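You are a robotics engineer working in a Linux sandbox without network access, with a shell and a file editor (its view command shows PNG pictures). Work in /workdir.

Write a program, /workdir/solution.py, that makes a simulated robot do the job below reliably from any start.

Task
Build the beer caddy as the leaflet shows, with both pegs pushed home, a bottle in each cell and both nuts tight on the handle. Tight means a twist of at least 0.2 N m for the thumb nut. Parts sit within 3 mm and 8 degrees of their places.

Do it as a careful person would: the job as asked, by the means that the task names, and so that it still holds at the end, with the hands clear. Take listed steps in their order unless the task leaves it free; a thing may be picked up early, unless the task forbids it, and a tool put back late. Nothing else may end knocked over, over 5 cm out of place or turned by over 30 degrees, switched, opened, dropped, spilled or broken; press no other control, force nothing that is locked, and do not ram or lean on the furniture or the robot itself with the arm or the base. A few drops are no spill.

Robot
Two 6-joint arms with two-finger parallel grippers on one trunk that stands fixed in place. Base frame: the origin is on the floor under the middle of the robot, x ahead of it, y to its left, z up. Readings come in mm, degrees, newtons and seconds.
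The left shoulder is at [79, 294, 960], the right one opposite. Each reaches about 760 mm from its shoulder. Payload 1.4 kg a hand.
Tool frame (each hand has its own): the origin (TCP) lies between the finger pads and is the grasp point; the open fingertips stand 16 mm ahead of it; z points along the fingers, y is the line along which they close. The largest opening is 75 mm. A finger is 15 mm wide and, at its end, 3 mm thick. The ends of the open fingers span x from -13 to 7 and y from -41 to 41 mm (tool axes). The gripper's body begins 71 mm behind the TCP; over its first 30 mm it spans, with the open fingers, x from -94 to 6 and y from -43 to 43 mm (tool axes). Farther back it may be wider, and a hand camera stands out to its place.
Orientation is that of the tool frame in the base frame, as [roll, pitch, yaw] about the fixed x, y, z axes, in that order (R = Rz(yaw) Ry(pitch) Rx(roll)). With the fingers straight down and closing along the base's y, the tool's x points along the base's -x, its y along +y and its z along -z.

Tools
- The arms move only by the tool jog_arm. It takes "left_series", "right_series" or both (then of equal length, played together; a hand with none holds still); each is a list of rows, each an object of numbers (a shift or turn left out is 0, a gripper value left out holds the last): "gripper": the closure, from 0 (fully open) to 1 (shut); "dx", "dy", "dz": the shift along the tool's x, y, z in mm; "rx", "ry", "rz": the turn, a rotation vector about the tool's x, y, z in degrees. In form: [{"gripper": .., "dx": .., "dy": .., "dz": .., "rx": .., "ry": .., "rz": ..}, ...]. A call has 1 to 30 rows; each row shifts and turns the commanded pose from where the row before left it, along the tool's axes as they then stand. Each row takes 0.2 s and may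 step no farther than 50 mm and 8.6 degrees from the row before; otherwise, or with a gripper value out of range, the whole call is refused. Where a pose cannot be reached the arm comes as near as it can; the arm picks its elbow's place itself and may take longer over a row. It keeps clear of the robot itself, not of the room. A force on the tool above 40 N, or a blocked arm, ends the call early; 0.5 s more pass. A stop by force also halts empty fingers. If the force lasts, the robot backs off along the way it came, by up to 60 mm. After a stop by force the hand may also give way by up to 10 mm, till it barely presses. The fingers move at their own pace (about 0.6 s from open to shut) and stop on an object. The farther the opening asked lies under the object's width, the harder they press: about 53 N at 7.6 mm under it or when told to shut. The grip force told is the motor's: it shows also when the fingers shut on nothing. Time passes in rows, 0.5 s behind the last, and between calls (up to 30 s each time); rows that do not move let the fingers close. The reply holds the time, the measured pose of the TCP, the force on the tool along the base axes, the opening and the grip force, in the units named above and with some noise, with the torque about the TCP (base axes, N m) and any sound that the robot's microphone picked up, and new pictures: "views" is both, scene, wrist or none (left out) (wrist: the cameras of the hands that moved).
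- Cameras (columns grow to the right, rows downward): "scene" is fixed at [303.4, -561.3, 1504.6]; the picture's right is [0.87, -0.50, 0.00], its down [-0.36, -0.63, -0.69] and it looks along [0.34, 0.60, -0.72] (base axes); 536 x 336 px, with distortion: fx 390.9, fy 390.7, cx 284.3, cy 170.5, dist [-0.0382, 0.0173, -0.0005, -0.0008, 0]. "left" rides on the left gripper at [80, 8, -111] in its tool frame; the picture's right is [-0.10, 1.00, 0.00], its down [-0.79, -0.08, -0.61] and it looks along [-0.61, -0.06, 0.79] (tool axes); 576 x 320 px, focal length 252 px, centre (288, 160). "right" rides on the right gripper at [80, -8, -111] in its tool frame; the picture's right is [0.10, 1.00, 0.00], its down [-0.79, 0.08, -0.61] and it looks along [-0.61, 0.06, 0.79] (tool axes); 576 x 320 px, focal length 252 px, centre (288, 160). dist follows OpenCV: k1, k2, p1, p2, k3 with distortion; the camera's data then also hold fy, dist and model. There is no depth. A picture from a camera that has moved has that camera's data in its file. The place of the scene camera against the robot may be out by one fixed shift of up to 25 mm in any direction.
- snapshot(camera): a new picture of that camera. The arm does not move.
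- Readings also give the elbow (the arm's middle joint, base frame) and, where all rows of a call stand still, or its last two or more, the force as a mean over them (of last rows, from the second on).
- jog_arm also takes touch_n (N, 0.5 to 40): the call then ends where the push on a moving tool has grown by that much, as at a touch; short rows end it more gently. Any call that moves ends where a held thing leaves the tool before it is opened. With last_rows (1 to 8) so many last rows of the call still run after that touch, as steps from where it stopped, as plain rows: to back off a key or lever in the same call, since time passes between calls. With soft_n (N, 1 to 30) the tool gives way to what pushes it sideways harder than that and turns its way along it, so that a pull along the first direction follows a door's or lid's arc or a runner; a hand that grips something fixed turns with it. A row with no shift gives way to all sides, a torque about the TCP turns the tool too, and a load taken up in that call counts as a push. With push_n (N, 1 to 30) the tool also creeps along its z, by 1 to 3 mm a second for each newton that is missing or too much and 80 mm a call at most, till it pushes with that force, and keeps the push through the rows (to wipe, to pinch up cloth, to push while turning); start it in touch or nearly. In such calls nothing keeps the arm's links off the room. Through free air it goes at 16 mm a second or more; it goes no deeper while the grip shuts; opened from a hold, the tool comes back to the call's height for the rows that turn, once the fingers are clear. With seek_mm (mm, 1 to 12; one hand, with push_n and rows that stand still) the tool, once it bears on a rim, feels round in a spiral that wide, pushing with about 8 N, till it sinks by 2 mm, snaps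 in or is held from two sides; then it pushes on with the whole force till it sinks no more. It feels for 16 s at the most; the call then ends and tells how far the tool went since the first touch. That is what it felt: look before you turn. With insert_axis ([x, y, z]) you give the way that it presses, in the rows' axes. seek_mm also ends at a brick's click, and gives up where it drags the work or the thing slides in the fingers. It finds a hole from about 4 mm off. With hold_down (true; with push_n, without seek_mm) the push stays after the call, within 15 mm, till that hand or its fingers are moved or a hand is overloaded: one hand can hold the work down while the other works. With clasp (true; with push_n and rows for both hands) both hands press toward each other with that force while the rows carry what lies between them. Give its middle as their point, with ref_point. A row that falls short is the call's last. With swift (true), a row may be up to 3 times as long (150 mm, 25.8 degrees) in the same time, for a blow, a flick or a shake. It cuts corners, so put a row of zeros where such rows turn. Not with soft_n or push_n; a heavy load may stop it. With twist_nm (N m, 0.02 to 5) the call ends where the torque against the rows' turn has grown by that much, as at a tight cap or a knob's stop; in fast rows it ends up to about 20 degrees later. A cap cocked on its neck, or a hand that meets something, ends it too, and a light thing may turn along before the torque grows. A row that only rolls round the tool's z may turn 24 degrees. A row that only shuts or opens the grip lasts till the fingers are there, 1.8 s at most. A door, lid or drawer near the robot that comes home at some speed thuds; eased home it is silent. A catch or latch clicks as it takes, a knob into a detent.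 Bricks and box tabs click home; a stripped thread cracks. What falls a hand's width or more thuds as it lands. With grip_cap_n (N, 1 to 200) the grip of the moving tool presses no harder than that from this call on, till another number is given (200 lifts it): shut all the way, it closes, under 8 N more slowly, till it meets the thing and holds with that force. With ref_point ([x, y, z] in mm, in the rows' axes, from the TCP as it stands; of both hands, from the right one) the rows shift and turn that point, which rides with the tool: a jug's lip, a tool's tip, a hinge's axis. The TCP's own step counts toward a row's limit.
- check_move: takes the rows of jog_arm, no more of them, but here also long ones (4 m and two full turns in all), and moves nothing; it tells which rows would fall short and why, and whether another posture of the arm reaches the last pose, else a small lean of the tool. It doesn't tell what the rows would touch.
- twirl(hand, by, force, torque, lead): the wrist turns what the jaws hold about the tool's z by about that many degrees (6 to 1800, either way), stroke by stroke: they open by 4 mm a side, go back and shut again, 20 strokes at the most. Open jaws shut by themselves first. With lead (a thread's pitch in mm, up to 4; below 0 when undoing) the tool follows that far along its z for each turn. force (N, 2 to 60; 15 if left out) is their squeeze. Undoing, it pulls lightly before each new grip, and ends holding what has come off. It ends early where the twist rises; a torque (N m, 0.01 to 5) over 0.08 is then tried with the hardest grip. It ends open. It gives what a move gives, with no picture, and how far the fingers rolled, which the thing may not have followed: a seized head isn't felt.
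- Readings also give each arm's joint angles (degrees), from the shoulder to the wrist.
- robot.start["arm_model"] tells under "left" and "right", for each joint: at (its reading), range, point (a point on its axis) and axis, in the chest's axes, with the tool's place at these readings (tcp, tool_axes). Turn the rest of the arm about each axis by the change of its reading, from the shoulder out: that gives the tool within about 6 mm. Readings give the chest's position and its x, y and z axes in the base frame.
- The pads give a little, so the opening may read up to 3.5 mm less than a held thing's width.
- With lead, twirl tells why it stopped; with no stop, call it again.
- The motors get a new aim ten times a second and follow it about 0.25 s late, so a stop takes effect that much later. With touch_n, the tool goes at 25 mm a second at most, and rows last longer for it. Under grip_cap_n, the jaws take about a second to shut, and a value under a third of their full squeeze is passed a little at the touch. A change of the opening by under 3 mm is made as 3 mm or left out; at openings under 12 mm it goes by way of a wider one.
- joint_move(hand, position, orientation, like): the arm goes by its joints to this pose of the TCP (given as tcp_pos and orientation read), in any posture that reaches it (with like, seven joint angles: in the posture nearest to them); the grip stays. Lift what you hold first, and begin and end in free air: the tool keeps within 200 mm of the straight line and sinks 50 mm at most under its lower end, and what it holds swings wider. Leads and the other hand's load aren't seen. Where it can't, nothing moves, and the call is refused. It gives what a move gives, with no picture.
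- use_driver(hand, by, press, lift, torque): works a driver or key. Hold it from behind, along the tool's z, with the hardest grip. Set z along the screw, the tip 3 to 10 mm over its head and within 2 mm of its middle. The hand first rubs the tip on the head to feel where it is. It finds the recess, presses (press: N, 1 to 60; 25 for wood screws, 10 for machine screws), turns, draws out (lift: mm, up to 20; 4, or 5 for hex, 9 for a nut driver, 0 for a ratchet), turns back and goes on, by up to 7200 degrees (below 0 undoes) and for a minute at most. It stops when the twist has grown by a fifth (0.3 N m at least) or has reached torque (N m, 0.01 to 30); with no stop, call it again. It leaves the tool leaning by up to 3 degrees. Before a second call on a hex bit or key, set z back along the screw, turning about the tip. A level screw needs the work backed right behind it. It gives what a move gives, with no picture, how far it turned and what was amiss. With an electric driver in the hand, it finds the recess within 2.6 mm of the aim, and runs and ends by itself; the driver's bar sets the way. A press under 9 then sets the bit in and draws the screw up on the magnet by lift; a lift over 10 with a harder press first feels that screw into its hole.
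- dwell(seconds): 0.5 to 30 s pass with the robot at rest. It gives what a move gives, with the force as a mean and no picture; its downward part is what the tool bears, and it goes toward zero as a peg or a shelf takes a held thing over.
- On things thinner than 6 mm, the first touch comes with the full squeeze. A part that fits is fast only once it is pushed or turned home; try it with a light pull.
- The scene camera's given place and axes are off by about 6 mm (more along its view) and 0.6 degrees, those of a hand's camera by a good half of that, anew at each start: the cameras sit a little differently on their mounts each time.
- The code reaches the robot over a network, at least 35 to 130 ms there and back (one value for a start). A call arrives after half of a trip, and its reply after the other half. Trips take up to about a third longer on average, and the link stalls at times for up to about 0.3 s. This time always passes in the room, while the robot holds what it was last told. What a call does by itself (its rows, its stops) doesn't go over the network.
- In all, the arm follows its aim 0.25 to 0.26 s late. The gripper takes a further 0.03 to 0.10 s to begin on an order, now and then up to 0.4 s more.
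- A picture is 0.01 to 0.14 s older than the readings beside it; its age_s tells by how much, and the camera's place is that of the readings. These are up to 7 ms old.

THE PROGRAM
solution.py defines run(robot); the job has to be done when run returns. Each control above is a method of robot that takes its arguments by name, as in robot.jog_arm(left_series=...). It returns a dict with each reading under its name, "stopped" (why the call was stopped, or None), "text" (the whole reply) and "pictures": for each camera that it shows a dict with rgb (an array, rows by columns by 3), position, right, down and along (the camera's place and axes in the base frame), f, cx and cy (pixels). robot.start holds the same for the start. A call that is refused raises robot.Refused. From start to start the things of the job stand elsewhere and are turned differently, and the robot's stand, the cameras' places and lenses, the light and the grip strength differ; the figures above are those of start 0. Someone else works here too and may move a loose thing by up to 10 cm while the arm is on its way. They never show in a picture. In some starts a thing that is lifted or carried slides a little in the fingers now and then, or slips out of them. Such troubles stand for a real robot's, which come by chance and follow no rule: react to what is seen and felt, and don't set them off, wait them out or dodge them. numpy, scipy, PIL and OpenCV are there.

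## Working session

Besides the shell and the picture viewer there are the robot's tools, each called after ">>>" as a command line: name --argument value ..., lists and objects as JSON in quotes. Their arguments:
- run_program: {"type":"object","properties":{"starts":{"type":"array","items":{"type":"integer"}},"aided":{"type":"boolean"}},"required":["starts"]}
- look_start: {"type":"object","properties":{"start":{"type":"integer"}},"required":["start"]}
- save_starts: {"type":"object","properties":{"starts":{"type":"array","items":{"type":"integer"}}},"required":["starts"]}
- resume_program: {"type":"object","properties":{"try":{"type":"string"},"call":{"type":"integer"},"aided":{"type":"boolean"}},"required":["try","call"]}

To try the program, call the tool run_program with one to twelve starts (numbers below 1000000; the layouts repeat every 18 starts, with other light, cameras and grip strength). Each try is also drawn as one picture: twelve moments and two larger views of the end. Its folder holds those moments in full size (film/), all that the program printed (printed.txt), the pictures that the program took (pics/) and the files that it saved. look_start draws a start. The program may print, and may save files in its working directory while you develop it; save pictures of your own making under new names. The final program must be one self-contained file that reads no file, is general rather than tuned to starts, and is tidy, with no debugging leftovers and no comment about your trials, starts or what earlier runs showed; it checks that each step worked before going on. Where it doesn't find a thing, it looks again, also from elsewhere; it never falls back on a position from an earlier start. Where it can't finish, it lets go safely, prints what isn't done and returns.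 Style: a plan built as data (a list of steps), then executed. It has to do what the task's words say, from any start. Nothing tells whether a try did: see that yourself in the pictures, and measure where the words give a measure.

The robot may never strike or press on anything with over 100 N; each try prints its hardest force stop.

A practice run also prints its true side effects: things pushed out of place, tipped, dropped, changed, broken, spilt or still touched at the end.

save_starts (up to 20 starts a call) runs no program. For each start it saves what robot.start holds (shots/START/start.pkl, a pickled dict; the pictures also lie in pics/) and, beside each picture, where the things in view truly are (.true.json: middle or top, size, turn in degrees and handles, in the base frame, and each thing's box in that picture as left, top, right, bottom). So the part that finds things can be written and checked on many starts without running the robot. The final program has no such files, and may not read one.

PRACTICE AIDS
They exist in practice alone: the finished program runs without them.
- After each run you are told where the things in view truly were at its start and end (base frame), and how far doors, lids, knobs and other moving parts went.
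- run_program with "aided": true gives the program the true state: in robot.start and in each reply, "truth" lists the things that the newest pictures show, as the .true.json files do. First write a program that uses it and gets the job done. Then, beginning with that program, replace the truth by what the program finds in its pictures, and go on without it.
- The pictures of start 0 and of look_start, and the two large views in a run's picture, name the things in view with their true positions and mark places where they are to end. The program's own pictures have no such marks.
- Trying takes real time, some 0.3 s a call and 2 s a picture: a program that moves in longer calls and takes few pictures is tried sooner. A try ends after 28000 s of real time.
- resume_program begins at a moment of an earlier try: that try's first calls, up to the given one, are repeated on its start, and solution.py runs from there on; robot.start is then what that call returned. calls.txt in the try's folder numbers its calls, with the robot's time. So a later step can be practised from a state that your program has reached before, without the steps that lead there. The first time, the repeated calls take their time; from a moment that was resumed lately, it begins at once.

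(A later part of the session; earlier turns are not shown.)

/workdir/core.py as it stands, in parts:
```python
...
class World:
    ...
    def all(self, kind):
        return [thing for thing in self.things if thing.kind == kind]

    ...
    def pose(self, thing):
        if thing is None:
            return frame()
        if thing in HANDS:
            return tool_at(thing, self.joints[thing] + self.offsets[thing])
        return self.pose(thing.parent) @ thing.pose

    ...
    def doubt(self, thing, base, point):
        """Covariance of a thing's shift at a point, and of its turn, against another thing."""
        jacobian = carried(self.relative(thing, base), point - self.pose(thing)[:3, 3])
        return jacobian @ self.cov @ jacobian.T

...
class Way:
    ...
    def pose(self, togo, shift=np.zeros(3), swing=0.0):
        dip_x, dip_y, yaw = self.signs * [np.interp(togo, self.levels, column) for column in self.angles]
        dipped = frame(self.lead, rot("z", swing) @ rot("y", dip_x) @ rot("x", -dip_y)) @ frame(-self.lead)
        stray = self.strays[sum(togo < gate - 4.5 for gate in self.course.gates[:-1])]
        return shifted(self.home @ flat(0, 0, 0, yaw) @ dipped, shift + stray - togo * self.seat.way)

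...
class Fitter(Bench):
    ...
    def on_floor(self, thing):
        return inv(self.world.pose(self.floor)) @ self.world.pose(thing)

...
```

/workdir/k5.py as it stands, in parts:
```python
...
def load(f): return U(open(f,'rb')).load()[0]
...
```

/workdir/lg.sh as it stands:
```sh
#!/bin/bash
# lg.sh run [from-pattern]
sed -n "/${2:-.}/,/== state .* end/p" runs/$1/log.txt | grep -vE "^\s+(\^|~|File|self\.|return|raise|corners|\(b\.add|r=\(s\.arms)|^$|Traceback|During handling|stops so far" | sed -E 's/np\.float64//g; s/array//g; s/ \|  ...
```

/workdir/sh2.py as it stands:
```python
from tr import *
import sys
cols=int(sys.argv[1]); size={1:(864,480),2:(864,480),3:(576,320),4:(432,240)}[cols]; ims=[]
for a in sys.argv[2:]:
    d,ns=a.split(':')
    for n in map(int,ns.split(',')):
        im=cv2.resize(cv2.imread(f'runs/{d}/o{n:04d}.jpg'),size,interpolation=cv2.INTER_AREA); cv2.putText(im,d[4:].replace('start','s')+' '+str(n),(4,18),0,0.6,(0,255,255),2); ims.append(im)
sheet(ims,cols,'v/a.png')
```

```bash
cd /workdir && for s in 528 516 64; do echo == $s; W=170 ./lg.sh 048_start$s "step 17 True" | grep -E "^ nut|stroke|== state|TROUBLE|NOTE|TEXT" | awk '/^ nut/{printf "%s ", $0 ~ /\]/ ? gensub(/^ nut \[ ?[^ ]+ [^ ]+ ([0-9.]+).*/,"\\1",1) : ""; next}{print "\n"$0}' | cut -c1-700 | grep -v '^$' | head -30; done
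```

```text
== 528
== state 728 t=1288.1 step 17 True
== state 759 t=1336.9 step 18 True
 NOTE 772 heard thud
TROUBLE 19 Stopped('stopped in row 14 (right hand): the held thing left the tool') add>bring>fit>reach>travel>follow>follow>send>send
== state 774 t=1361.2 trouble 19
TROUBLE 19 Stopped('stopped in row 6 (right hand): the held thing left the tool') add>bring>take>line>follow>follow>send>send
== state 791 t=1384.0 trouble 19
== state 838 t=1453.3 step 19 True
stroke right 137.0 [100, 90, 80, 70, 60, 50, 40, 30, 20, 10, 0, -10, -20, -30]
231.47 231. 230.98 230.3 229.91 229.88 229.39 229. 228.76 228.25 227.99 227.61 227.12 226.85 226.52 226.16 225.61 225.46 
== state 1076 t=1783.3 step 20 True
stroke left 165.00000000000003 [30, 20, 10, 0, -10, -20, -30, -40, -50, -60, -70, -80, -90, -100]
222.2 222.27 222.25 222.27 222.22 221.93 222.37 222.02 222.29 222.15 222.44 222.48 222.03 222.27 222.4 222.45 222.29 222. 221.9 221.97 221.7 221.62 222.23 222.01 222.47 222.5 222.08 221.86 221.9 222.07 222.08 222.42 222.31 222.89 222.64 221.75 222.28 222.25 222.42 222.4 222.59 221.89 221.89 
TROUBLE 21 Changed('the caddy is not where it was') tighten>look>look
== state 1651 t=2606.6 trouble 21
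stroke left 165.00000000000003 [30, 20, 10, 0, -10, -20, -30, -40, -50, -60, -70, -80, -90, -100]
TROUBLE 21 Changed('the caddy is not where it was') tighten>look>look
== state 1658 t=2633.7 trouble 21
stroke left 165.00000000000003 [30, 20, 10, 0, -10, -20, -30, -40, -50, -60, -70, -80, -90, -100]
221.31 
TROUBLE 21 Changed('the caddy is not where it was') tighten>look>look
== state 1682 t=2677.0 trouble 21
stroke left 165.00000000000003 [30, 20, 10, 0, -10, -20, -30, -40, -50, -60, -70, -80, -90, -100]
TROUBLE 21 Changed('the caddy is not where it was') tighten>look>look
== state 1689 t=2700.1 trouble 21
stroke left 165.00000000000003 [30, 20, 10, 0, -10, -20, -30, -40, -50, -60, -70, -80, -90, -100]
TROUBLE 21 Changed('the caddy is not where it was') tighten>look>look
== state 1696 t=2724.0 trouble 21
stroke left 165.00000000000003 [30, 20, 10, 0, -10, -20, -30, -40, -50, -60, -70, -80, -90, -100]
TROUBLE 21 Changed('the caddy is not where it was') tighten>look>look
== 516
== state 779 t=1408.8 step 17 True
== state 810 t=1450.8 step 18 True
== state 840 t=1492.5 step 19 True
stroke right 145.0 [100, 90, 80, 70, 60, 50, 40, 30, 20, 10, 0, -10, -20, -30]
230.85 230.87 230.2 230.05 229.97 229.74 229.23 229.12 228.71 228.41 228.42 228.44 228.43 227.03 226.68 226.23 225.96 225.79 
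== state 1068 t=1798.8 step 20 True
stroke left 165.00000000000003 [30, 20, 10, 0, -10, -20, -30, -40, -50, -60, -70, -80, -90, -100]
221.41 221.66 221.58 221.56 222.03 222.01 222.03 221.82 221.9 221.6 221.65 222.08 221.97 222.25 221.75 221.94 222.2 221.87 222.05 222.05 222.1 221.92 222.2 222.16 222.17 222.04 221.9 221.97 221.76 221.91 222.25 222.25 222.24 222.12 222.13 222.12 222.01 222.07 222.34 222.04 222.33 222.12 221.91 221.53 222.25 222.28 221.88 222.16 222.07 221.84 221.96 221.98 221.98 222.02 222.19 222.4 222.26 222.21 222.16 222.13 
TROUBLE 21 Trouble('the nut does not get tight') tighten
== state 1845 t=2865.0 trouble 21
stroke left 165.00000000000003 [30, 20, 10, 0, -10, -20, -30, -40, -50, -60, -70, -80, -90, -100]
221.65 221.76 221.73 221.81 221.54 221.49 221.28 221.84 222.26 222.25 222.06 222.33 222.12 222.09 221.84 222.11 222.15 222.26 222.11 221.98 222.18 222.45 222.1 222.2 221.67 221.79 222.27 222.15 222.24 221.85 222.08 222.56 222.19 222.47 222.53 222.43 222.2 222.2 222.4 222.04 222.18 221.94 222.54 222.54 222.44 222.44 222.47 222.11 222.02 222.44 222.23 222.56 222.4 222.31 221.82 222.51 222.52 222.2 222.54 222.74 
TROUBLE 21 Trouble('the nut does not get tight') tighten
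== state 2598 t=3889.2 trouble 21
stroke left 165.00000000000003 [30, 20, 10, 0, -10, -20, -30, -40, -50, -60, -70, -80, -90, -100]
221.67 221.96 221.91 221.91 
TROUBLE 21 Changed('the caddy is not where it was') tighten>look>look
== state 2654 t=3965.4 trouble 21
stroke left 165.00000000000003 [30, 20, 10, 0, -10, -20, -30, -40, -50, -60, -70, -80, -90, -100]
221.52 221.87 222.06 222.6 221.91 221.97 221.41 221.4 221.85 222.3 223.73 222.33 221.36 222.31 222.17 222.31 222.26 221.84 222.17 222.28 222.4 222.33 
TROUBLE 21 Changed('the caddy is not where it was') tighten>sits>look>look
== state 2940 t=4378.7 trouble 21
stroke left 165.00000000000003 [20, 10, 0, -10, -20, -30, -40, -50, -60, -70, -80, -90, -100, -110]
TROUBLE 21 Changed('the caddy is not where it was') tighten>look>look
== state 2946 t=4403.7 trouble 21
stroke left 165.00000000000003 [20, 10, 0, -10, -20, -30, -40, -50, -60, -70, -80, -90, -100, -110]
TROUBLE 21 Changed('the caddy is not where it was') tighten>look>look
== state 2953 t=4418.0 trouble 21
stroke left 165.00000000000003 [20, 10, 0, -10, -20, -30, -40, -50, -60, -70, -80, -90, -100, -110]
TROUBLE 21 Changed('the caddy is not where it was') tighten>look>look
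== 64
== state 658 t=1120.9 step 17 True
== state 688 t=1162.9 step 18 True
== state 720 t=1209.2 step 19 True
stroke left 145.0 [30, 20, 10, 0, -10, -20, -30, -40, -50, -60, -70, -80, -90, -100]
231.49 231.4 231.07 230.22 229.93 229.97 229.26 228.85 228.74 228.6 227.98 227.67 227.28 226.96 226.56 226.35 225.91 225.73 
== state 944 t=1513.8 step 20 True
stroke left 165.00000000000003 [40, 30, 20, 10, 0, -10, -20, -30, -40, -50, -60, -70, -80, -90]
231.27 231.29 230.82 230.58 230.34 229.49 229.33 228.88 228.7 228.19 228.1 227.69 226.88 226.38 226.11 225.84 225.54 
== state 1161 t=1805.2 step 21 True
stroke left 145.0 [30, 20, 10, 0, -10, -20, -30, -40, -50, -60, -70, -80, -90, -100]
225.16 
== state 1173 t=1822.2 step 22 True
== state 1179 t=1834.8 step 23 True
== state 1203 t=1884.0 step 24 True
== state 1211 t=1893.6 end
```

View /workdir/runs/048_start528/film.png

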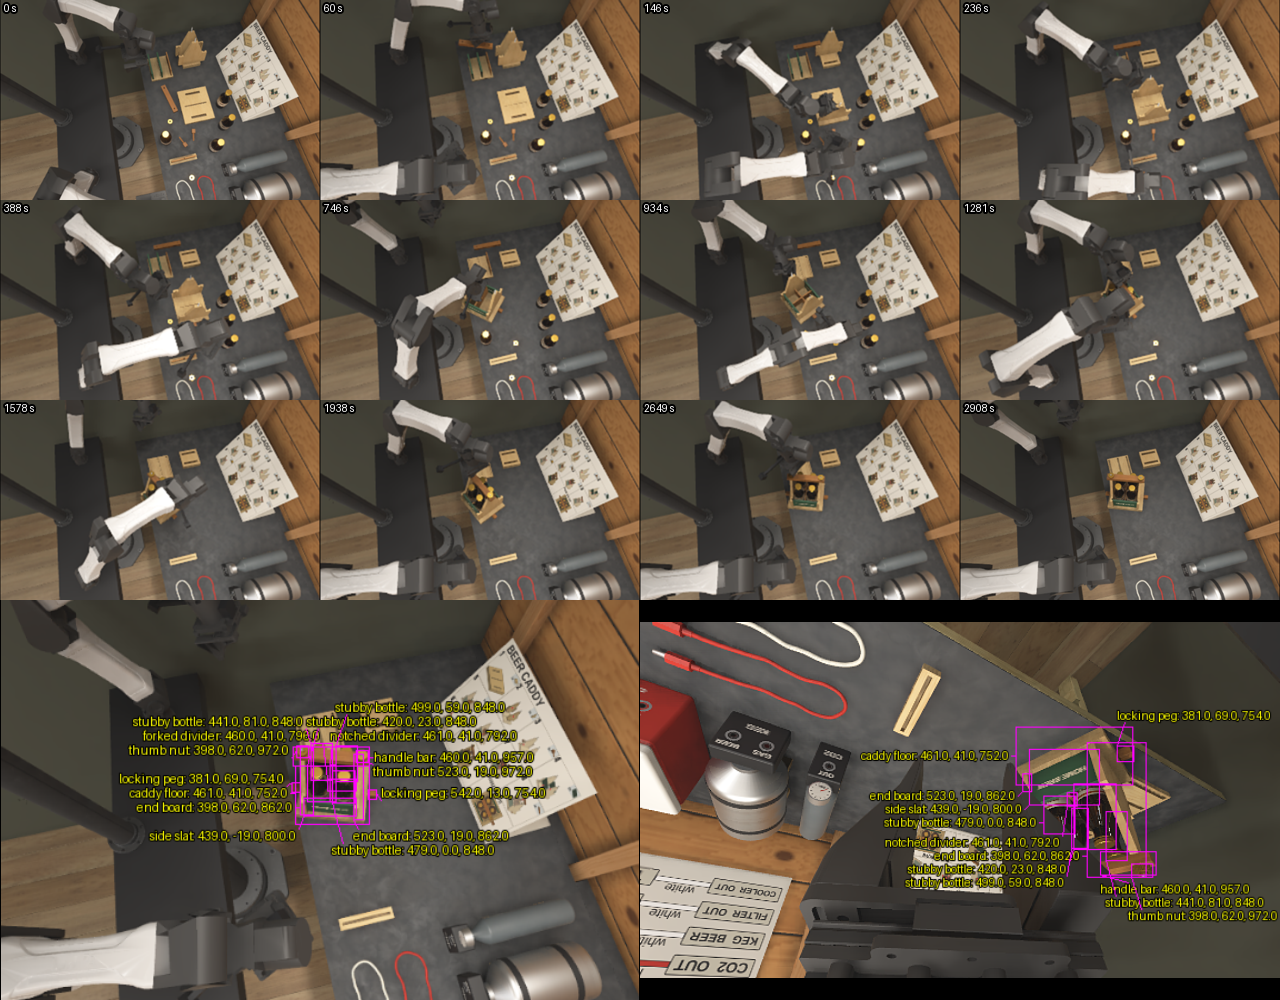

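```bash
cd /workdir && cat k5.py; cat > c9.py <<'E'
from k5 import *
import glob,sys
for run in sys.argv[1:]:
  print(run)
  for f in sorted(glob.glob('runs/%s/s*.pkl'%run)):
    b=load(f); w=b.world
    ns=[t for t in w.all('nut') if t.seat]
    if ns: print(f[-8:],[(b.on_floor(t)[:3,3].round(1).tolist(),np.sqrt(np.diag(w.doubt(t,b.floor,w.pose(t)[:3,3]))).round(2)[2]) for t in ns+w.all('handle')])
    if int(f[-8:-4])>1200: break
E
OMP_NUM_THREADS=1 python c9.py 048_start528 048_start516 048_start64; python sh2.py 2 048_start528:1080,1083 048_start64:948,951 2>&1 | tail -1; ls runs/048_start64/o09[45]*; ls runs/048_start528/o0[789]*.jpg | tr '\n' ' ' | sed 's/runs.048_start528.//g'
```

```text
import sys,pickle,time,numpy as np
import core
from core import *
np.set_printoptions(precision=1,suppress=True,linewidth=200)
class U(pickle.Unpickler):
    def persistent_load(s,p): return SHAPES[p[1]] if p[0]=='S' else None if p[0]=='R' else getattr(core,p[1])
def load(f): return U(open(f,'rb')).load()[0]
if __name__=='__main__':
    b=load('runs/041_start19/s0097.pkl'); w=b.world; F=w.pose(b.floor); print(F[:3,3],yaw_of(F))
    for m in (4,1):
      w.margin=m
      for p in w.all('peg'):
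        print(m,'peg',w.pose(p)[:3,3],yaw_of(w.pose(p)),within_grasp(w,p),within_grasp(w,p,F))
        for h in HANDS:
            print('  ',h,[(round(x.cost,1),[t.kind for t in x.take.blockers]) for x in takes_of(gripper_room(w,h,'peg',ignore=[p]),p,w.pose(p))])
      print([(x.hand,round(x.cost,1),[t.kind for t in x.give.blockers]) for x in moves_to(w,PEG_SEATS[0],F,[None],ignore=w.all('peg'))])
048_start528
0759.pkl [([-66.4, -0.4, 231.3], np.float64(0.11)), ([-0.5, -0.0, 209.6], np.float64(0.06))]
0774.pkl [([-66.5, -0.5, 231.4], np.float64(0.11)), ([-0.5, -0.0, 209.6], np.float64(0.06))]
0791.pkl [([-66.5, -0.4, 231.4], np.float64(0.09)), ([-0.5, 0.0, 209.6], np.float64(0.05))]
0838.pkl [([-66.5, -0.4, 231.5], np.float64(0.07)), ([65.6, -0.1, 222.0], np.float64(0.18)), ([-0.5, 0.1, 209.6], np.float64(0.05))]
1076.pkl [([-66.9, -0.1, 225.4], np.float64(0.2)), ([65.6, -0.4, 222.0], np.float64(0.08)), ([-0.5, -0.0, 209.5], np.float64(0.04))]
1651.pkl [([-66.9, 0.2, 225.7], np.float64(0.06)), ([65.5, 0.9, 221.9], np.float64(0.73)), ([-0.0, -0.2, 209.6], np.float64(0.04))]
048_start516
0810.pkl [([-67.0, -0.1, 231.4], np.float64(0.11)), ([0.4, -0.7, 209.5], np.float64(0.06))]
0840.pkl [([-67.0, -0.2, 231.4], np.float64(0.1)), ([66.4, 0.2, 221.4], np.float64(0.18)), ([0.4, -0.9, 209.5], np.float64(0.05))]
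1068.pkl [([-65.8, -0.5, 225.8], np.float64(0.25)), ([66.3, -0.0, 221.6], np.float64(0.08)), ([0.2, -0.8, 209.4], np.float64(0.05))]
1845.pkl [([-65.7, -0.1, 226.4], np.float64(0.06)), ([65.9, -0.3, 222.1], np.float64(0.18)), ([-0.3, -0.7, 209.8], np.float64(0.04))]
048_start64
0688.pkl [([-66.7, 0.1, 231.3], np.float64(0.11)), ([0.2, -0.5, 209.5], np.float64(0.07))]
0720.pkl [([66.1, -0.3, 230.9], np.float64(0.11)), ([-66.5, 0.0, 231.4], np.float64(0.1)), ([0.2, -0.6, 209.5], np.float64(0.05))]
0944.pkl [([66.4, -0.4, 231.5], np.float64(0.06)), ([-66.1, 0.3, 225.6], np.float64(0.22)), ([-0.1, -0.6, 209.5], np.float64(0.05))]
1161.pkl [([65.8, -0.5, 226.2], np.float64(0.28)), ([-65.8, 0.1, 225.6], np.float64(0.09)), ([-0.0, -0.9, 209.4], np.float64(0.04))]
1173.pkl [([65.4, -0.4, 225.4], np.float64(0.08)), ([-65.8, -0.3, 225.3], np.float64(0.21)), ([0.0, -0.9, 209.4], np.float64(0.04))]
1179.pkl [([65.4, -0.4, 225.5], np.float64(0.08)), ([-65.8, -0.1, 225.4], np.float64(0.18)), ([0.0, -0.9, 209.4], np.float64(0.04))]
1203.pkl [([65.4, -0.3, 225.5], np.float64(0.07)), ([-65.9, -0.2, 225.3], np.float64(0.15)), ([-0.0, -0.9, 209.4], np.float64(0.04))]

runs/048_start64/o0943.jpg
runs/048_start64/o0944.jpg
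runs/048_start64/o0946.jpg
runs/048_start64/o0948.jpg
o0700.jpg o0704.jpg o0706.jpg o0708.jpg o0710.jpg o0712.jpg o0714.jpg o0723.jpg o0727.jpg o0728.jpg o0730.jpg o0732.jpg o0736.jpg o0738.jpg o0740.jpg o0742.jpg o0744.jpg o0746.jpg o0754.jpg o0758.jpg o0759.jpg o0761.jpg o0763.jpg o0765.jpg o0771.jpg o0777.jpg o0778.jpg o0780.jpg o0782.jpg o0784.jpg o0786.jpg o0794.jpg o0795.jpg o0797.jpg o0799.jpg o0801.jpg o0803.jpg o0805.jpg o0809.jpg o0812.jpg o0814.jpg o0816.jpg o0818.jpg o0825.jpg o0829.jpg o0830.jpg o0832.jpg o0834.jpg o0836.jpg o0838.jpg o0841.jpg o0844.jpg o0858.jpg o0872.jpg o0885.jpg o0899.jpg o0912.jpg o0926.jpg o0939.jpg o0952.jpg o0964.jpg o0977.jpg o0989.jpg 
```

```bash
cd /workdir && cat src/pa_fitting.py
```

```text
# ---------------------------------------------------------------- leading parts into their seats

# How a part is led in. It goes corner first: lead is that corner. profile has rows of (mm still to go,
# dip of the x side, dip of the y side, yaw), from where it is let go back to where it sets out;
# gates are where it may catch on a rim; force (N) is the last push that it gets.
Course = namedtuple("Course", "lead profile gates force", defaults=[0.5])
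COURSES = {
    "end board": Course((6, 40, 0), [(0, 0, 0, 0), (8, 0, 0, 0), (17, 6, 3, 0), (40, 6, 3, 0)], (20,)),
    "peg": Course((26, 0, 0), [(0, 0, 0, 0), (58, 0, 0, 0)], (38, 18), 2.0),
    "slat": Course((64.5, 4, 0), [(0, 0, 0, 0), (70, 0, 0, 0), (79, 1.5, 7, 0), (104, 1.5, 7, 0)], (84,)),
    "notched divider": Course((59.5, 3, 0), [(0, 0, 0, 0), (1, 0, 0, 0), (6, 1.2, 7, 0), (14, 1.2, 7, 0),
                                             (66, 1.2, 0, 0), (76, 1.2, 0, 16), (100, 1.2, 0, 16)], (80, 8)),
    "forked divider": Course((0, 3, 32), [(23, 0, 5.5, 0), (69, 0, 5.5, 0), (80, 0, 5.5, 28), (100, 0, 5.5, 46)], (64, 32)),
    "bottle": Course((27, 0, 0), [(0, 0, 0, 0), (54, 0, 0, 0), (62, 3, 0, 0), (92, 3, 0, 0)], (72, 64)),
    "handle": Course((66, 0, 0), [(0, 0, 0, 0), (14, 0, 0, 0), (23, 2.5, 0, 0), (52, 2.5, 0, 0)], (32, 26)),
    "nut": Course((0, 0, 0), [(9, 0, 0, 0), (36, 0, 0, 0)], (16,)),
}
MATTERS = {"peg": [1, 1, 2.5, 1, 1, 0.5], "nut": [1, 1, 1, 0.3, 0.3, 0], "bottle": [0.6, 0.6, 0.6, 0.6, 0.6, 0]}
LEEWAY = {"peg": 2.2, "nut": 15, "bottle": 2.8}  # mm by which these may be off their places once they are let go
# How these may shift and turn in their seats, along the floor's axes.
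PLAY = {"peg": [0.3, 0.3, 0.3, 8, 0.7, 0.5], "notched divider": [0.3, 0.3, 0.3, 0.3, 3, 0.3], "bottle": spread(1, tilt=0.3)}
WOBBLE = np.array([0.15, 0.15, 0.03, 0.15, 0.5, 0.1])  # of a board in its mortise, along its own axes


class Way:
    """The poses, in the floor's frame, through which a part goes to its seat."""

    def __init__(self, seat, pose, signs=(1, 1, 1)):
        self.seat, self.home, self.signs, self.course = seat, pose, np.array(signs), COURSES[seat.kind]
        self.lead = np.array(self.course.lead) * [*signs[:2], 1]
        self.levels, *self.angles = np.array(self.course.profile, float).T
        self.start, self.end = self.levels[-1], self.levels[0]
        self.strays = np.zeros((2, 3))  # how far the rim at each gate stands off its place

    def pose(self, togo, shift=np.zeros(3), swing=0.0):
        dip_x, dip_y, yaw = self.signs * [np.interp(togo, self.levels, column) for column in self.angles]
        dipped = frame(self.lead, rot("z", swing) @ rot("y", dip_x) @ rot("x", -dip_y)) @ frame(-self.lead)
        stray = self.strays[sum(togo < gate - 4.5 for gate in self.course.gates[:-1])]
        return shifted(self.home @ flat(0, 0, 0, yaw) @ dipped, shift + stray - togo * self.seat.way)

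    def togo(self, pose):
        return float((apply(self.home, self.lead) - apply(pose, self.lead)) @ self.seat.way)

    def feeling(self, levels, effort):
        """Steps of (mm to go, shift, swing, force) through these levels that feel round, the wider the more effort."""
        sides, force = ring(1, 8) @ np.linalg.svd(self.seat.way[None])[2][1:], (1 + 0.3 * effort) * self.seat.way
        steps = [(level, 0.6 * effort * side, 0.4 * effort * np.sin(0.3 * turn), force + 0.25 * effort * side)
                 for turn, level in enumerate(levels, 1) for side in [sides[turn % 8]]]
        return steps + [(levels[-1], np.zeros(3), 0, force)]


class Fitter(Bench):
    """Brings parts to the caddy and fits them."""

    def on_floor(self, thing):
        return inv(self.world.pose(self.floor)) @ self.world.pose(thing)

    def tool_to(self, thing, pose):
        """The tool's pose that has a held thing at a pose in the floor's frame."""
        return self.world.pose(self.floor) @ pose @ inv(thing.pose)

    def touched(self, mm=0.7):
        """Allows that a touch has shifted the caddy and rocked its boards."""
        for floor in self.world.all("floor"):
            unsettle(self.world, floor, mm)
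        for board in self.world.all("end board"):
            if board.seat:
                self.world.loosen(board, WOBBLE * min(mm / 0.7, 1), self.world.pose(board))

    def aim_at_studs(self, way):
        """Leads a way to the tips of the studs as they stand, since the boards may lean."""
        tips = [apply(board.pose, (0, 0, 237)) for board in self.world.all("end board")]
        tips.sort(key=lambda tip: norm(tip - apply(way.home, way.lead)))
        way.strays = np.array([(x - np.copysign(66, x), y, 0) for x, y, _ in tips])

    def best_way(self, hand, thing, seat):
        """Of the like ways in which a held thing may go in, the one that leaves the arm most room."""
        world, room = self.world, gripper_room(self.world, hand, seat.kind)
        if is_started(seat, self.on_floor(thing)):
            home = min(alike(seat.kind, seat.pose), key=lambda pose: norm(difference(pose, self.on_floor(thing))[1]))
        else:
            home = on_caddy(room, world.pose(self.floor), seat, inv(thing.pose), 1.0).pose
        if home is None:
            raise NoWay(f"the {hand} hand can't bring the {seat.kind} to its place as it holds it")

        def cost(way):
            joints = [world.joints_to(hand, self.tool_to(thing, way.pose(togo))) for togo in way.levels]
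            return sum(4 / max(joint_room(q) + 2, 0.1) + 6 / max(room.clearance(q) + 2, 0.1) for q in joints)

        return min((Way(seat, home, signs) for signs in itertools.product((1, -1), repeat=3)), key=cost)

    def doubt_of(self, thing, point):
        """How far off (mm) a thing may stand from where it is thought to be on the caddy; also what counts in that."""
        weights = np.array([1, 1, 0.6, 0.3, 0.3, 0.8]) * MATTERS.get(thing.kind, 1)
        return np.sqrt(np.diag(self.world.doubt(thing, self.floor, point)) @ weights ** 2 / 3), weights

    def watch(self, hand, thing, way):
        """Looks until it is known closely how a held thing stands to the caddy; gives the hand that sees it best."""
        world, eye = self.world, hand
        tools = [self.tool_to(thing, way.pose(togo)) for togo in (way.seat.entry, way.end)]
        others = [world.joints[hand]] + [world.joints_to(hand, tool) for tool in tools + [backed(tools[-1])]]
        self.look(hand, [thing])
        for _ in range(4):
            point = apply(world.pose(thing), way.lead)
            doubt, weights = self.doubt_of(thing, point)
            if doubt < 0.3:
                break
            eye = other(hand)
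            views = Outlook(world, eye, others=others).on_pair(thing, members(world, self.floor), point, weights)
            self.view_from(eye, views, [thing])
        return eye

    def lead_to(self, hand, thing, way, togo, free=True):
        """Moves a held thing along its way, without force."""
        levels = np.linspace(way.togo(self.on_floor(thing)), togo, 5)[1:]
        self.arms.line(hand, *(self.tool_to(thing, way.pose(level)) for level in levels), mm=6, free=free)

    def press(self, hand, thing, way, steps):
        """Leads a held thing through steps of (mm to go, shift, swing, force); gives how far it has yet to go."""
        world, turn = self.world, self.world.pose(self.floor)[:3, :3]
        point = thing.pose[:3, 3]
        joints = [world.joints_to(hand, self.tool_to(thing, way.pose(*step[:3]))) for step in steps]
        self.arms.send({hand: self.arms.steer(hand, joints, [(point, turn @ step[3]) for step in steps])[0]})
        return way.togo(self.on_floor(thing))

    def review(self, hand, thing, eye):
        """Looks at a held thing after it has touched the caddy; gives it in the floor's frame."""
        self.touched()
        self.world.loosen(thing, SLID, self.arms.tool(hand))
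        self.look(eye, [thing])
        return self.on_floor(thing)

    def lead_in(self, hand, thing, way, eye):
        """Advances a held thing, feeling round wherever it catches; tells whether it got to its place."""
        seat, still = way.seat, np.zeros(3)
        togo, stride, effort = way.togo(self.on_floor(thing)), 4.0, 0
        while effort < 6 and togo > way.end + 2:
            goal = max([togo - stride, way.end - 1.5] + [gate - 4 for gate in way.course.gates if gate < togo - 1])
            if effort == 0:
                levels = np.linspace(togo, goal, int((togo - goal) / 3) + 3)[1:]
                steps = [(level, still, 0, 0.5 * seat.way) for level in levels]
            else:
                goal = togo - 2
                steps = way.feeling([goal] * 20, effort)
            before, togo = togo, self.press(hand, thing, way, steps + steps[-1:])
            if effort and (thing.kind == "peg" or effort % 3 == 0):  # a peg that catches shoves the caddy along
                togo = way.togo(self.review(hand, thing, eye))
            went = before - togo > max(0.5 * (before - goal), 2 if effort else 0)
            stride, effort = min(2 * stride, 20) if went and togo < goal + 2.5 else 4.0, 0 if went else effort + 1
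        if togo < way.end + 3:  # it may have dropped in while it was still dipped
            self.press(hand, thing, way, [(way.end - 0.5, still, 0, way.course.force * seat.way)] * 3)
        return togo < way.end + 3

    def line_up(self, hand, thing, way, eye):
        """Brings a held thing to just before its seat, by eye."""
        for gap in (8, 3):
            self.lead_to(hand, thing, way, way.seat.entry + gap)
            self.look(eye, [thing])
            if thing.kind in ("handle", "nut"):
                self.aim_at_studs(way)
        self.arms.settle(hand, self.tool_to(thing, way.pose(way.seat.entry + 2)), 0.8)

    def fit(self, hand, thing, seat):
        """Carries a held thing to its seat and leads it in; gives the way that it went."""
        way = self.best_way(hand, thing, seat)
        if not is_started(seat, self.on_floor(thing)):
            tools = [self.tool_to(thing, way.pose(togo)) for togo in (way.start, seat.entry, way.end)]
            self.reach(hand, tools + [backed(tools[-1])])
        thing.berth = self.floor, way.home, seat
        for _ in range(3):
            self.world.loosen(thing, SLID, self.arms.tool(hand))
            eye = self.watch(hand, thing, way)
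            if not is_started(seat, self.on_floor(thing)):
                self.line_up(hand, thing, way, eye)
            done = self.lead_in(hand, thing, way, eye)
            pose = self.review(hand, thing, eye)
            if done and way.togo(pose) < way.end + 4 or is_lodged(seat, pose):
                return way
            if not done:
                self.back_out(hand)
        raise Changed(f"the {thing.kind} does not go into its place")

    def push_home(self, move):
        """Pinches a lodged peg and works it in by feel, a little farther than it can go; a soft grip lets it find its line."""
        hand, peg, way = move.hand, move.thing, Way(move.thing.seat, move.thing.seat.pose)
        self.grasp(move)
        togo, peg.berth = way.togo(peg.pose), (self.floor, peg.pose, peg.seat)
        self.world.attach(peg, self.world.tool[hand])
        peg.seat = None
        self.arms.grip(hand, 0, grip_cap_n=6)
        self.press(hand, peg, way, way.feeling(np.linspace(togo, -5, 29), effort=2))
        self.leave(hand, peg, way)
        self.touched(3.0)

    def back_out(self, hand):
        """Draws a held thing out of its seat, if it is in it; a lodged peg is left there, since the caddy would follow it."""
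        thing = self.world.held(hand)
        seat = thing and thing.berth[2]
        for _ in range(3):
            if not seat or not is_started(wider := seat._replace(entry=seat.entry + 14), self.on_floor(thing)):
                return
            way = self.best_way(hand, thing, wider)
            if is_lodged(seat, self.on_floor(thing)):
                return self.leave(hand, thing, Way(seat, seat.pose))
            self.lead_to(hand, thing, way, way.start, free=False)
            self.review(hand, thing, hand)

    def leave(self, hand, thing, way):
        """Opens the fingers on a thing that is at its seat."""
        poses = {"peg": way.pose(max(way.togo(self.on_floor(thing)), 0)), "nut": way.pose(way.end)}
        self.world.put(thing, self.floor, poses.get(thing.kind, way.home), spread(0.3))
        thing.seat = way.seat
        self.release(hand, thing.kind)

    def centre(self, hand, bottle, way):
        """Lifts a bottle that stands between the open fingers over to the middle of its cell, if it is off it.

        Only while a bottle stands free does its cap tell where its foot is."""
        world, arms = self.world, self.arms
        for _ in range(3):
            world.loosen(bottle, 1.5 * ON_BENCH)
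            for eye in HANDS:
                self.look(eye, [bottle])
            log('   centre',bottle.pose[:3,3]-way.home[:3,3])
            if norm((bottle.pose - way.home)[:2, 3]) < 1.9:
                return
            world.attach(bottle, world.tool[hand])
            bottle.seat = None
            arms.grip(hand, 0)
            arms.settle(hand, self.tool_to(bottle, way.pose(3)), 0.5, 4)
            self.lead_to(hand, bottle, way, -1, free=False)
            self.leave(hand, bottle, way)

    def sits(self, thing, seat, within=None):
        """Looks until it has seen where a part on the caddy lies; tells whether that is so near to its seat.

        Each further round of looks starts afresh, from better viewpoints and with more doubt."""
        within, middle = within or LEEWAY.get(thing.kind, 2.5), thing.shape.corners.mean(0) * UP
        play, found = PLAY.get(thing.kind, spread(0.3, z=0.3, tilt=0.7, yaw=0.3)), []
        for doubt in (0, within / 2, within / 2 + 8):
            self.world.put(thing, self.floor, short_of(seat, doubt) if doubt else thing.pose,
                           play + (doubt or 0.5 + within / 5) * np.abs([*seat.way, 0, 0, 0]))
            scores = [(0, 1e-6)]
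            for eye in HANDS:
                scores.append(self.look(self.face(thing, eye) if doubt else eye, [thing]).get(thing, (0, 0)))
            agreements, outline = np.array(scores).T
            agreement = np.average(agreements, weights=outline)
            log('   sits',thing.kind,np.array(scores[1:]).ravel(),apply(thing.pose, middle) - apply(seat.pose, middle),difference(seat.pose,thing.pose)[1])
            if outline.sum() > 8 and agreement > 0.48:
                rolled = thing.kind == "peg" and tilt_of(thing.pose) > 7
                if norm(apply(thing.pose, middle) - apply(seat.pose, middle)) < within and not rolled:
                    return True
                found.append((agreement, thing.pose))
        pose = max(found, key=lambda entry: entry[0])[1] if found else None
        if pose is None and outline.sum() > 15 and agreement < 0.25:
            self.lose(thing)
        elif thing.kind == "peg":  # one that has crept out and rolled is hard to make out, and a push does it no harm
            self.world.put(thing, self.floor, short_of(seat, left_to_go(seat, pose) if found else 5),
                           spread(0.2) + 1.5 * np.abs([*seat.way, 0, 0, 0]))
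            return False
        elif found:  # the fingers will square it as they shut
            thing.pose = frame(pose[:3, 3], seat.pose[:3, :3]) if is_started(seat, pose) else pose
            return False
        raise Changed(f"the {thing.kind} is not seen at its place")

    def free_hands(self, kept=None):
        """Sets down what the hands hold, except a part of the kind to be kept."""
        for thing in filter(None, map(self.world.held, HANDS)):
            if thing.kind != kept:
                self.park(thing)

    def prepare(self, seats):
        """Gives a move for a part for the first of the seats, or for the one that sits badly in it.

        Loose things are put out of its way, and the caddy is moved if need be."""
        world, seat = self.world, seats[0]
        for _ in range(12):
            self.find(seat.kind)
            site, misfits = world.pose(self.floor), list(filter(None, [occupant(world, seat)]))
            things = misfits or stock(world, seat.kind)
            if not things:
                raise Trouble(f"the {seat.kind} is lost")
            moves = moves_to(world, seat, site, things, ignore=misfits)
            if moves and not moves[0].take.blockers + moves[0].give.blockers:
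                return moves[0]
            uses = moves_to(world, seat, site, [None], ignore=things)
            if moves:
                tools = moves[0].take.tools + moves[0].give.tools
                blockers = moves[0].take.blockers + moves[0].give.blockers
                self.park(blockers[0], arm_space(world, moves[0].hand, seat.kind, tools))
            elif uses and is_loose(things[0]):
                things.sort(key=lambda thing: norm(world.pose(thing)[:2, 3] - arm_base(uses[0].hand)[:2]))
                self.park(max(things, key=lambda thing: within_grasp(world, thing)), uses=uses)
            elif not self.move_caddy(seats):
                break
        raise NoWay(f"no way was found to bring the {seat.kind} to its place")

    def bring(self, seats):
        """Fits the part that a hand holds to the first of the seats, or else fetches one for it."""
        world = self.world
        if not any(map(world.held, HANDS)):
            move = self.prepare(seats)
            if lodger(world, seats[0]):
                self.push_home(move)
                return self.arms.withdraw(move.hand)
            self.take(move)
        hand = next(hand for hand in HANDS if world.held(hand))
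        thing = world.held(hand)
        way = self.fit(hand, thing, seats[0])
        self.leave(hand, thing, way)
        if thing.kind == "bottle":
            self.centre(hand, thing, way)
        self.arms.withdraw(hand)

    def add(self, seats):
        """Fits a part to the first of the seats, unless one sits there as it should."""
        world, seat = self.world, seats[0]
        thing = occupant(world, seat)
        if thing and self.sits(thing, seat):
            return
        past = lodger(world, seat) and left_to_go(seat, thing.pose) < 14  # so it is through its board already
        if seat.through and not past and not any(map(world.held, HANDS)):
            self.add([seat.through, *seats])
        self.free_hands(None if thing else seat.kind)
        self.bring(seats)
        if not self.sits(occupant(world, seat), seat):
            raise Changed(f"the {seat.kind} sits badly")
```

```bash
cd /workdir && W=200 ./lg.sh 048_start528 "state 791" | sed -n '1,/step 19 True/p' | tail -22; W=200 ./lg.sh 048_start516 "step 18 True" | sed -n '1,/step 19 True/p' | tail -14; grep -n "NUT_SEATS\b" -A2 src/p8_handling.py | head -8; grep -n '"nut"' src/p8_handling.py src/p2_shapes.py; python sh2.py 2 048_start528:830,832,834,836,838,1083
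```

```text
 look 812 right 0.1s bottle:0.48/6 nut:0.47/30
 look 814 left 0.2s board :0.58/22 nut:0.48/16
 after watch togo 35.2 off [-1.3 5.8 0. ] turn [ 2.4 1.9 -0.3] sd [0.23 0.21 0.13 0.42 0.49 0.41]
 look 816 left 0.1s board :0.58/22 nut:0.27/15
 move 817 right rows 4 err [0.2 2.8 3.9] [ 0.5 -0.5 0.3] F [1.6 1.1 0. ] w 23.8
 look 818 left 0.1s board :0.57/22 nut:0.55/14
 lead_in [1 1 1] left togo 16.7 off [-1.6 0.1 0. ] turn [ 0.4 0.1 -0.2] sd [0.99 0.97 0.91 1.05 1.26 0.46]
 press 822 rows 4 goal 12.7 f 0.5 -> togo 11.4 off [ 1. -0.3 0. ] turn [ 0.1 0. -0. ] F [1.2 1. 0.3]
 press 823 rows 4 goal 7.5 f 0.5 -> togo 7.8 off [-0.7 -0.6 0. ] turn [ 0. -0.1 0.2] F [1.6 0.9 0.2]
 press 824 rows 3 goal 8.5 f 0.5 -> togo 8.5 off [0. 1.4 0. ] turn [ 0.3 0.1 -0. ] F [-0.1 -1.2 -1.7]
 look 825 left 0.1s board :0.56/22 nut:0.38/13
[825 1433s] leave ('right', 'nut')
 look 829 left 0.1s board :0.56/22 handle:0.60/59 nut:0.36/25
 look 830 right 0.1s nut:0.46/30
 sits nut [ 0.36 24.54 0.46 30.4 ] [-0.32 -0.72 3.91] [ 0.24 -0. -75. ]
 look 832 left 0.1s board :0.58/17 handle:0.58/27 peg:0.33/17 floor:0.55/35 nut:0.58/15
 look 834 right 0.1s handle:0.58/36 nut:0.42/41
 sits nut [ 0.58 15.47 0.42 41.04] [-0. -0.18 0.65] [ 0.04 -0.1 -0. ]
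 look 836 left 0.1s handle:0.52/31 peg:0.47/13 nut:0.53/8
 look 838 right 0.1s nut:0.69/16
 sits nut [ 0.53 8.44 0.69 16.47] [-0.41 -0.06 -3. ] [-0.21 -0.17 0. ]
== state 838 t=1453.3 step 19 True
 look 827 right 0.1s nut:0.61/11
 lead_in [1 1 1] right togo 18.0 off [-0.5 0.3 0. ] turn [ 0.1 -0.2 -0.1] sd [0.31 0.41 0.15 0.51 0.59 0.41]
 press 828 rows 4 goal 14.0 f 0.5 -> togo 13.3 off [ 0.9 -1.6 0. ] turn [-0.1 -0.4 0.1] F [ 1.2 -1.2 -0.3]
 press 829 rows 4 goal 7.5 f 0.5 -> togo 5.2 off [ 0.1 -0. 0. ] turn [ 0. -0.3 0. ] F [ 1.4 -1.2 0.9]
 press 830 rows 3 goal 8.5 f 0.5 -> togo 6.9 off [ 2.2 -1.1 0. ] turn [ 0.1 -0.5 -0.2] F [-0.1 -0.4 -1.4]
 look 831 right 0.1s nut:0.67/10
[831 1482s] leave ('left', 'nut')
 look 835 left 0.1s handle:0.57/44 nut:0.44/26
 look 836 right 0.1s nut:0.30/16
 sits nut [ 0.44 26.37 0.3 16.2 ] [0.2 0.15 9. ] [ -0. -0. -150.]
 look 838 left 0.1s slat:0.47/5 slat:0.53/5 handle:0.31/27 peg:0.42/17 nut:0.39/5 floor:0.56/38 nut:0.58/12
 look 840 right 0.1s nut:0.71/8
 sits nut [ 0.58 11.9 0.71 7.6 ] [ 0.41 0.22 -3.56] [-0.05 0.35 0. ]
== state 840 t=1492.5 step 19 True
61:NUT_SEATS = [Seat("nut", flat(66 * end, 0, 225), -UP, 16, 8) for end in (-1, 1)]
62-BULK = [*BOARD_SEATS, *PEG_SEATS, *SLAT_SEATS, *BOTTLE_SEATS, HANDLE_SEAT]
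63-
src/p8_handling.py:45:    "nut": Handling(25, 18, 35, ROUND, [
src/p8_handling.py:61:NUT_SEATS = [Seat("nut", flat(66 * end, 0, 225), -UP, 16, 8) for end in (-1, 1)]
src/p8_handling.py:349:        room = gripper_room(world, hand, "nut", ignore=[nut] + world.all("handle"))
src/p8_handling.py:350:        for cost, grip in HANDLING["nut"].grips:
src/p2_shapes.py:190:    "nut": Shape(3).turned([(0, 7.8), (4, 7.8)], 2, BRASS, [0]).turned(
```

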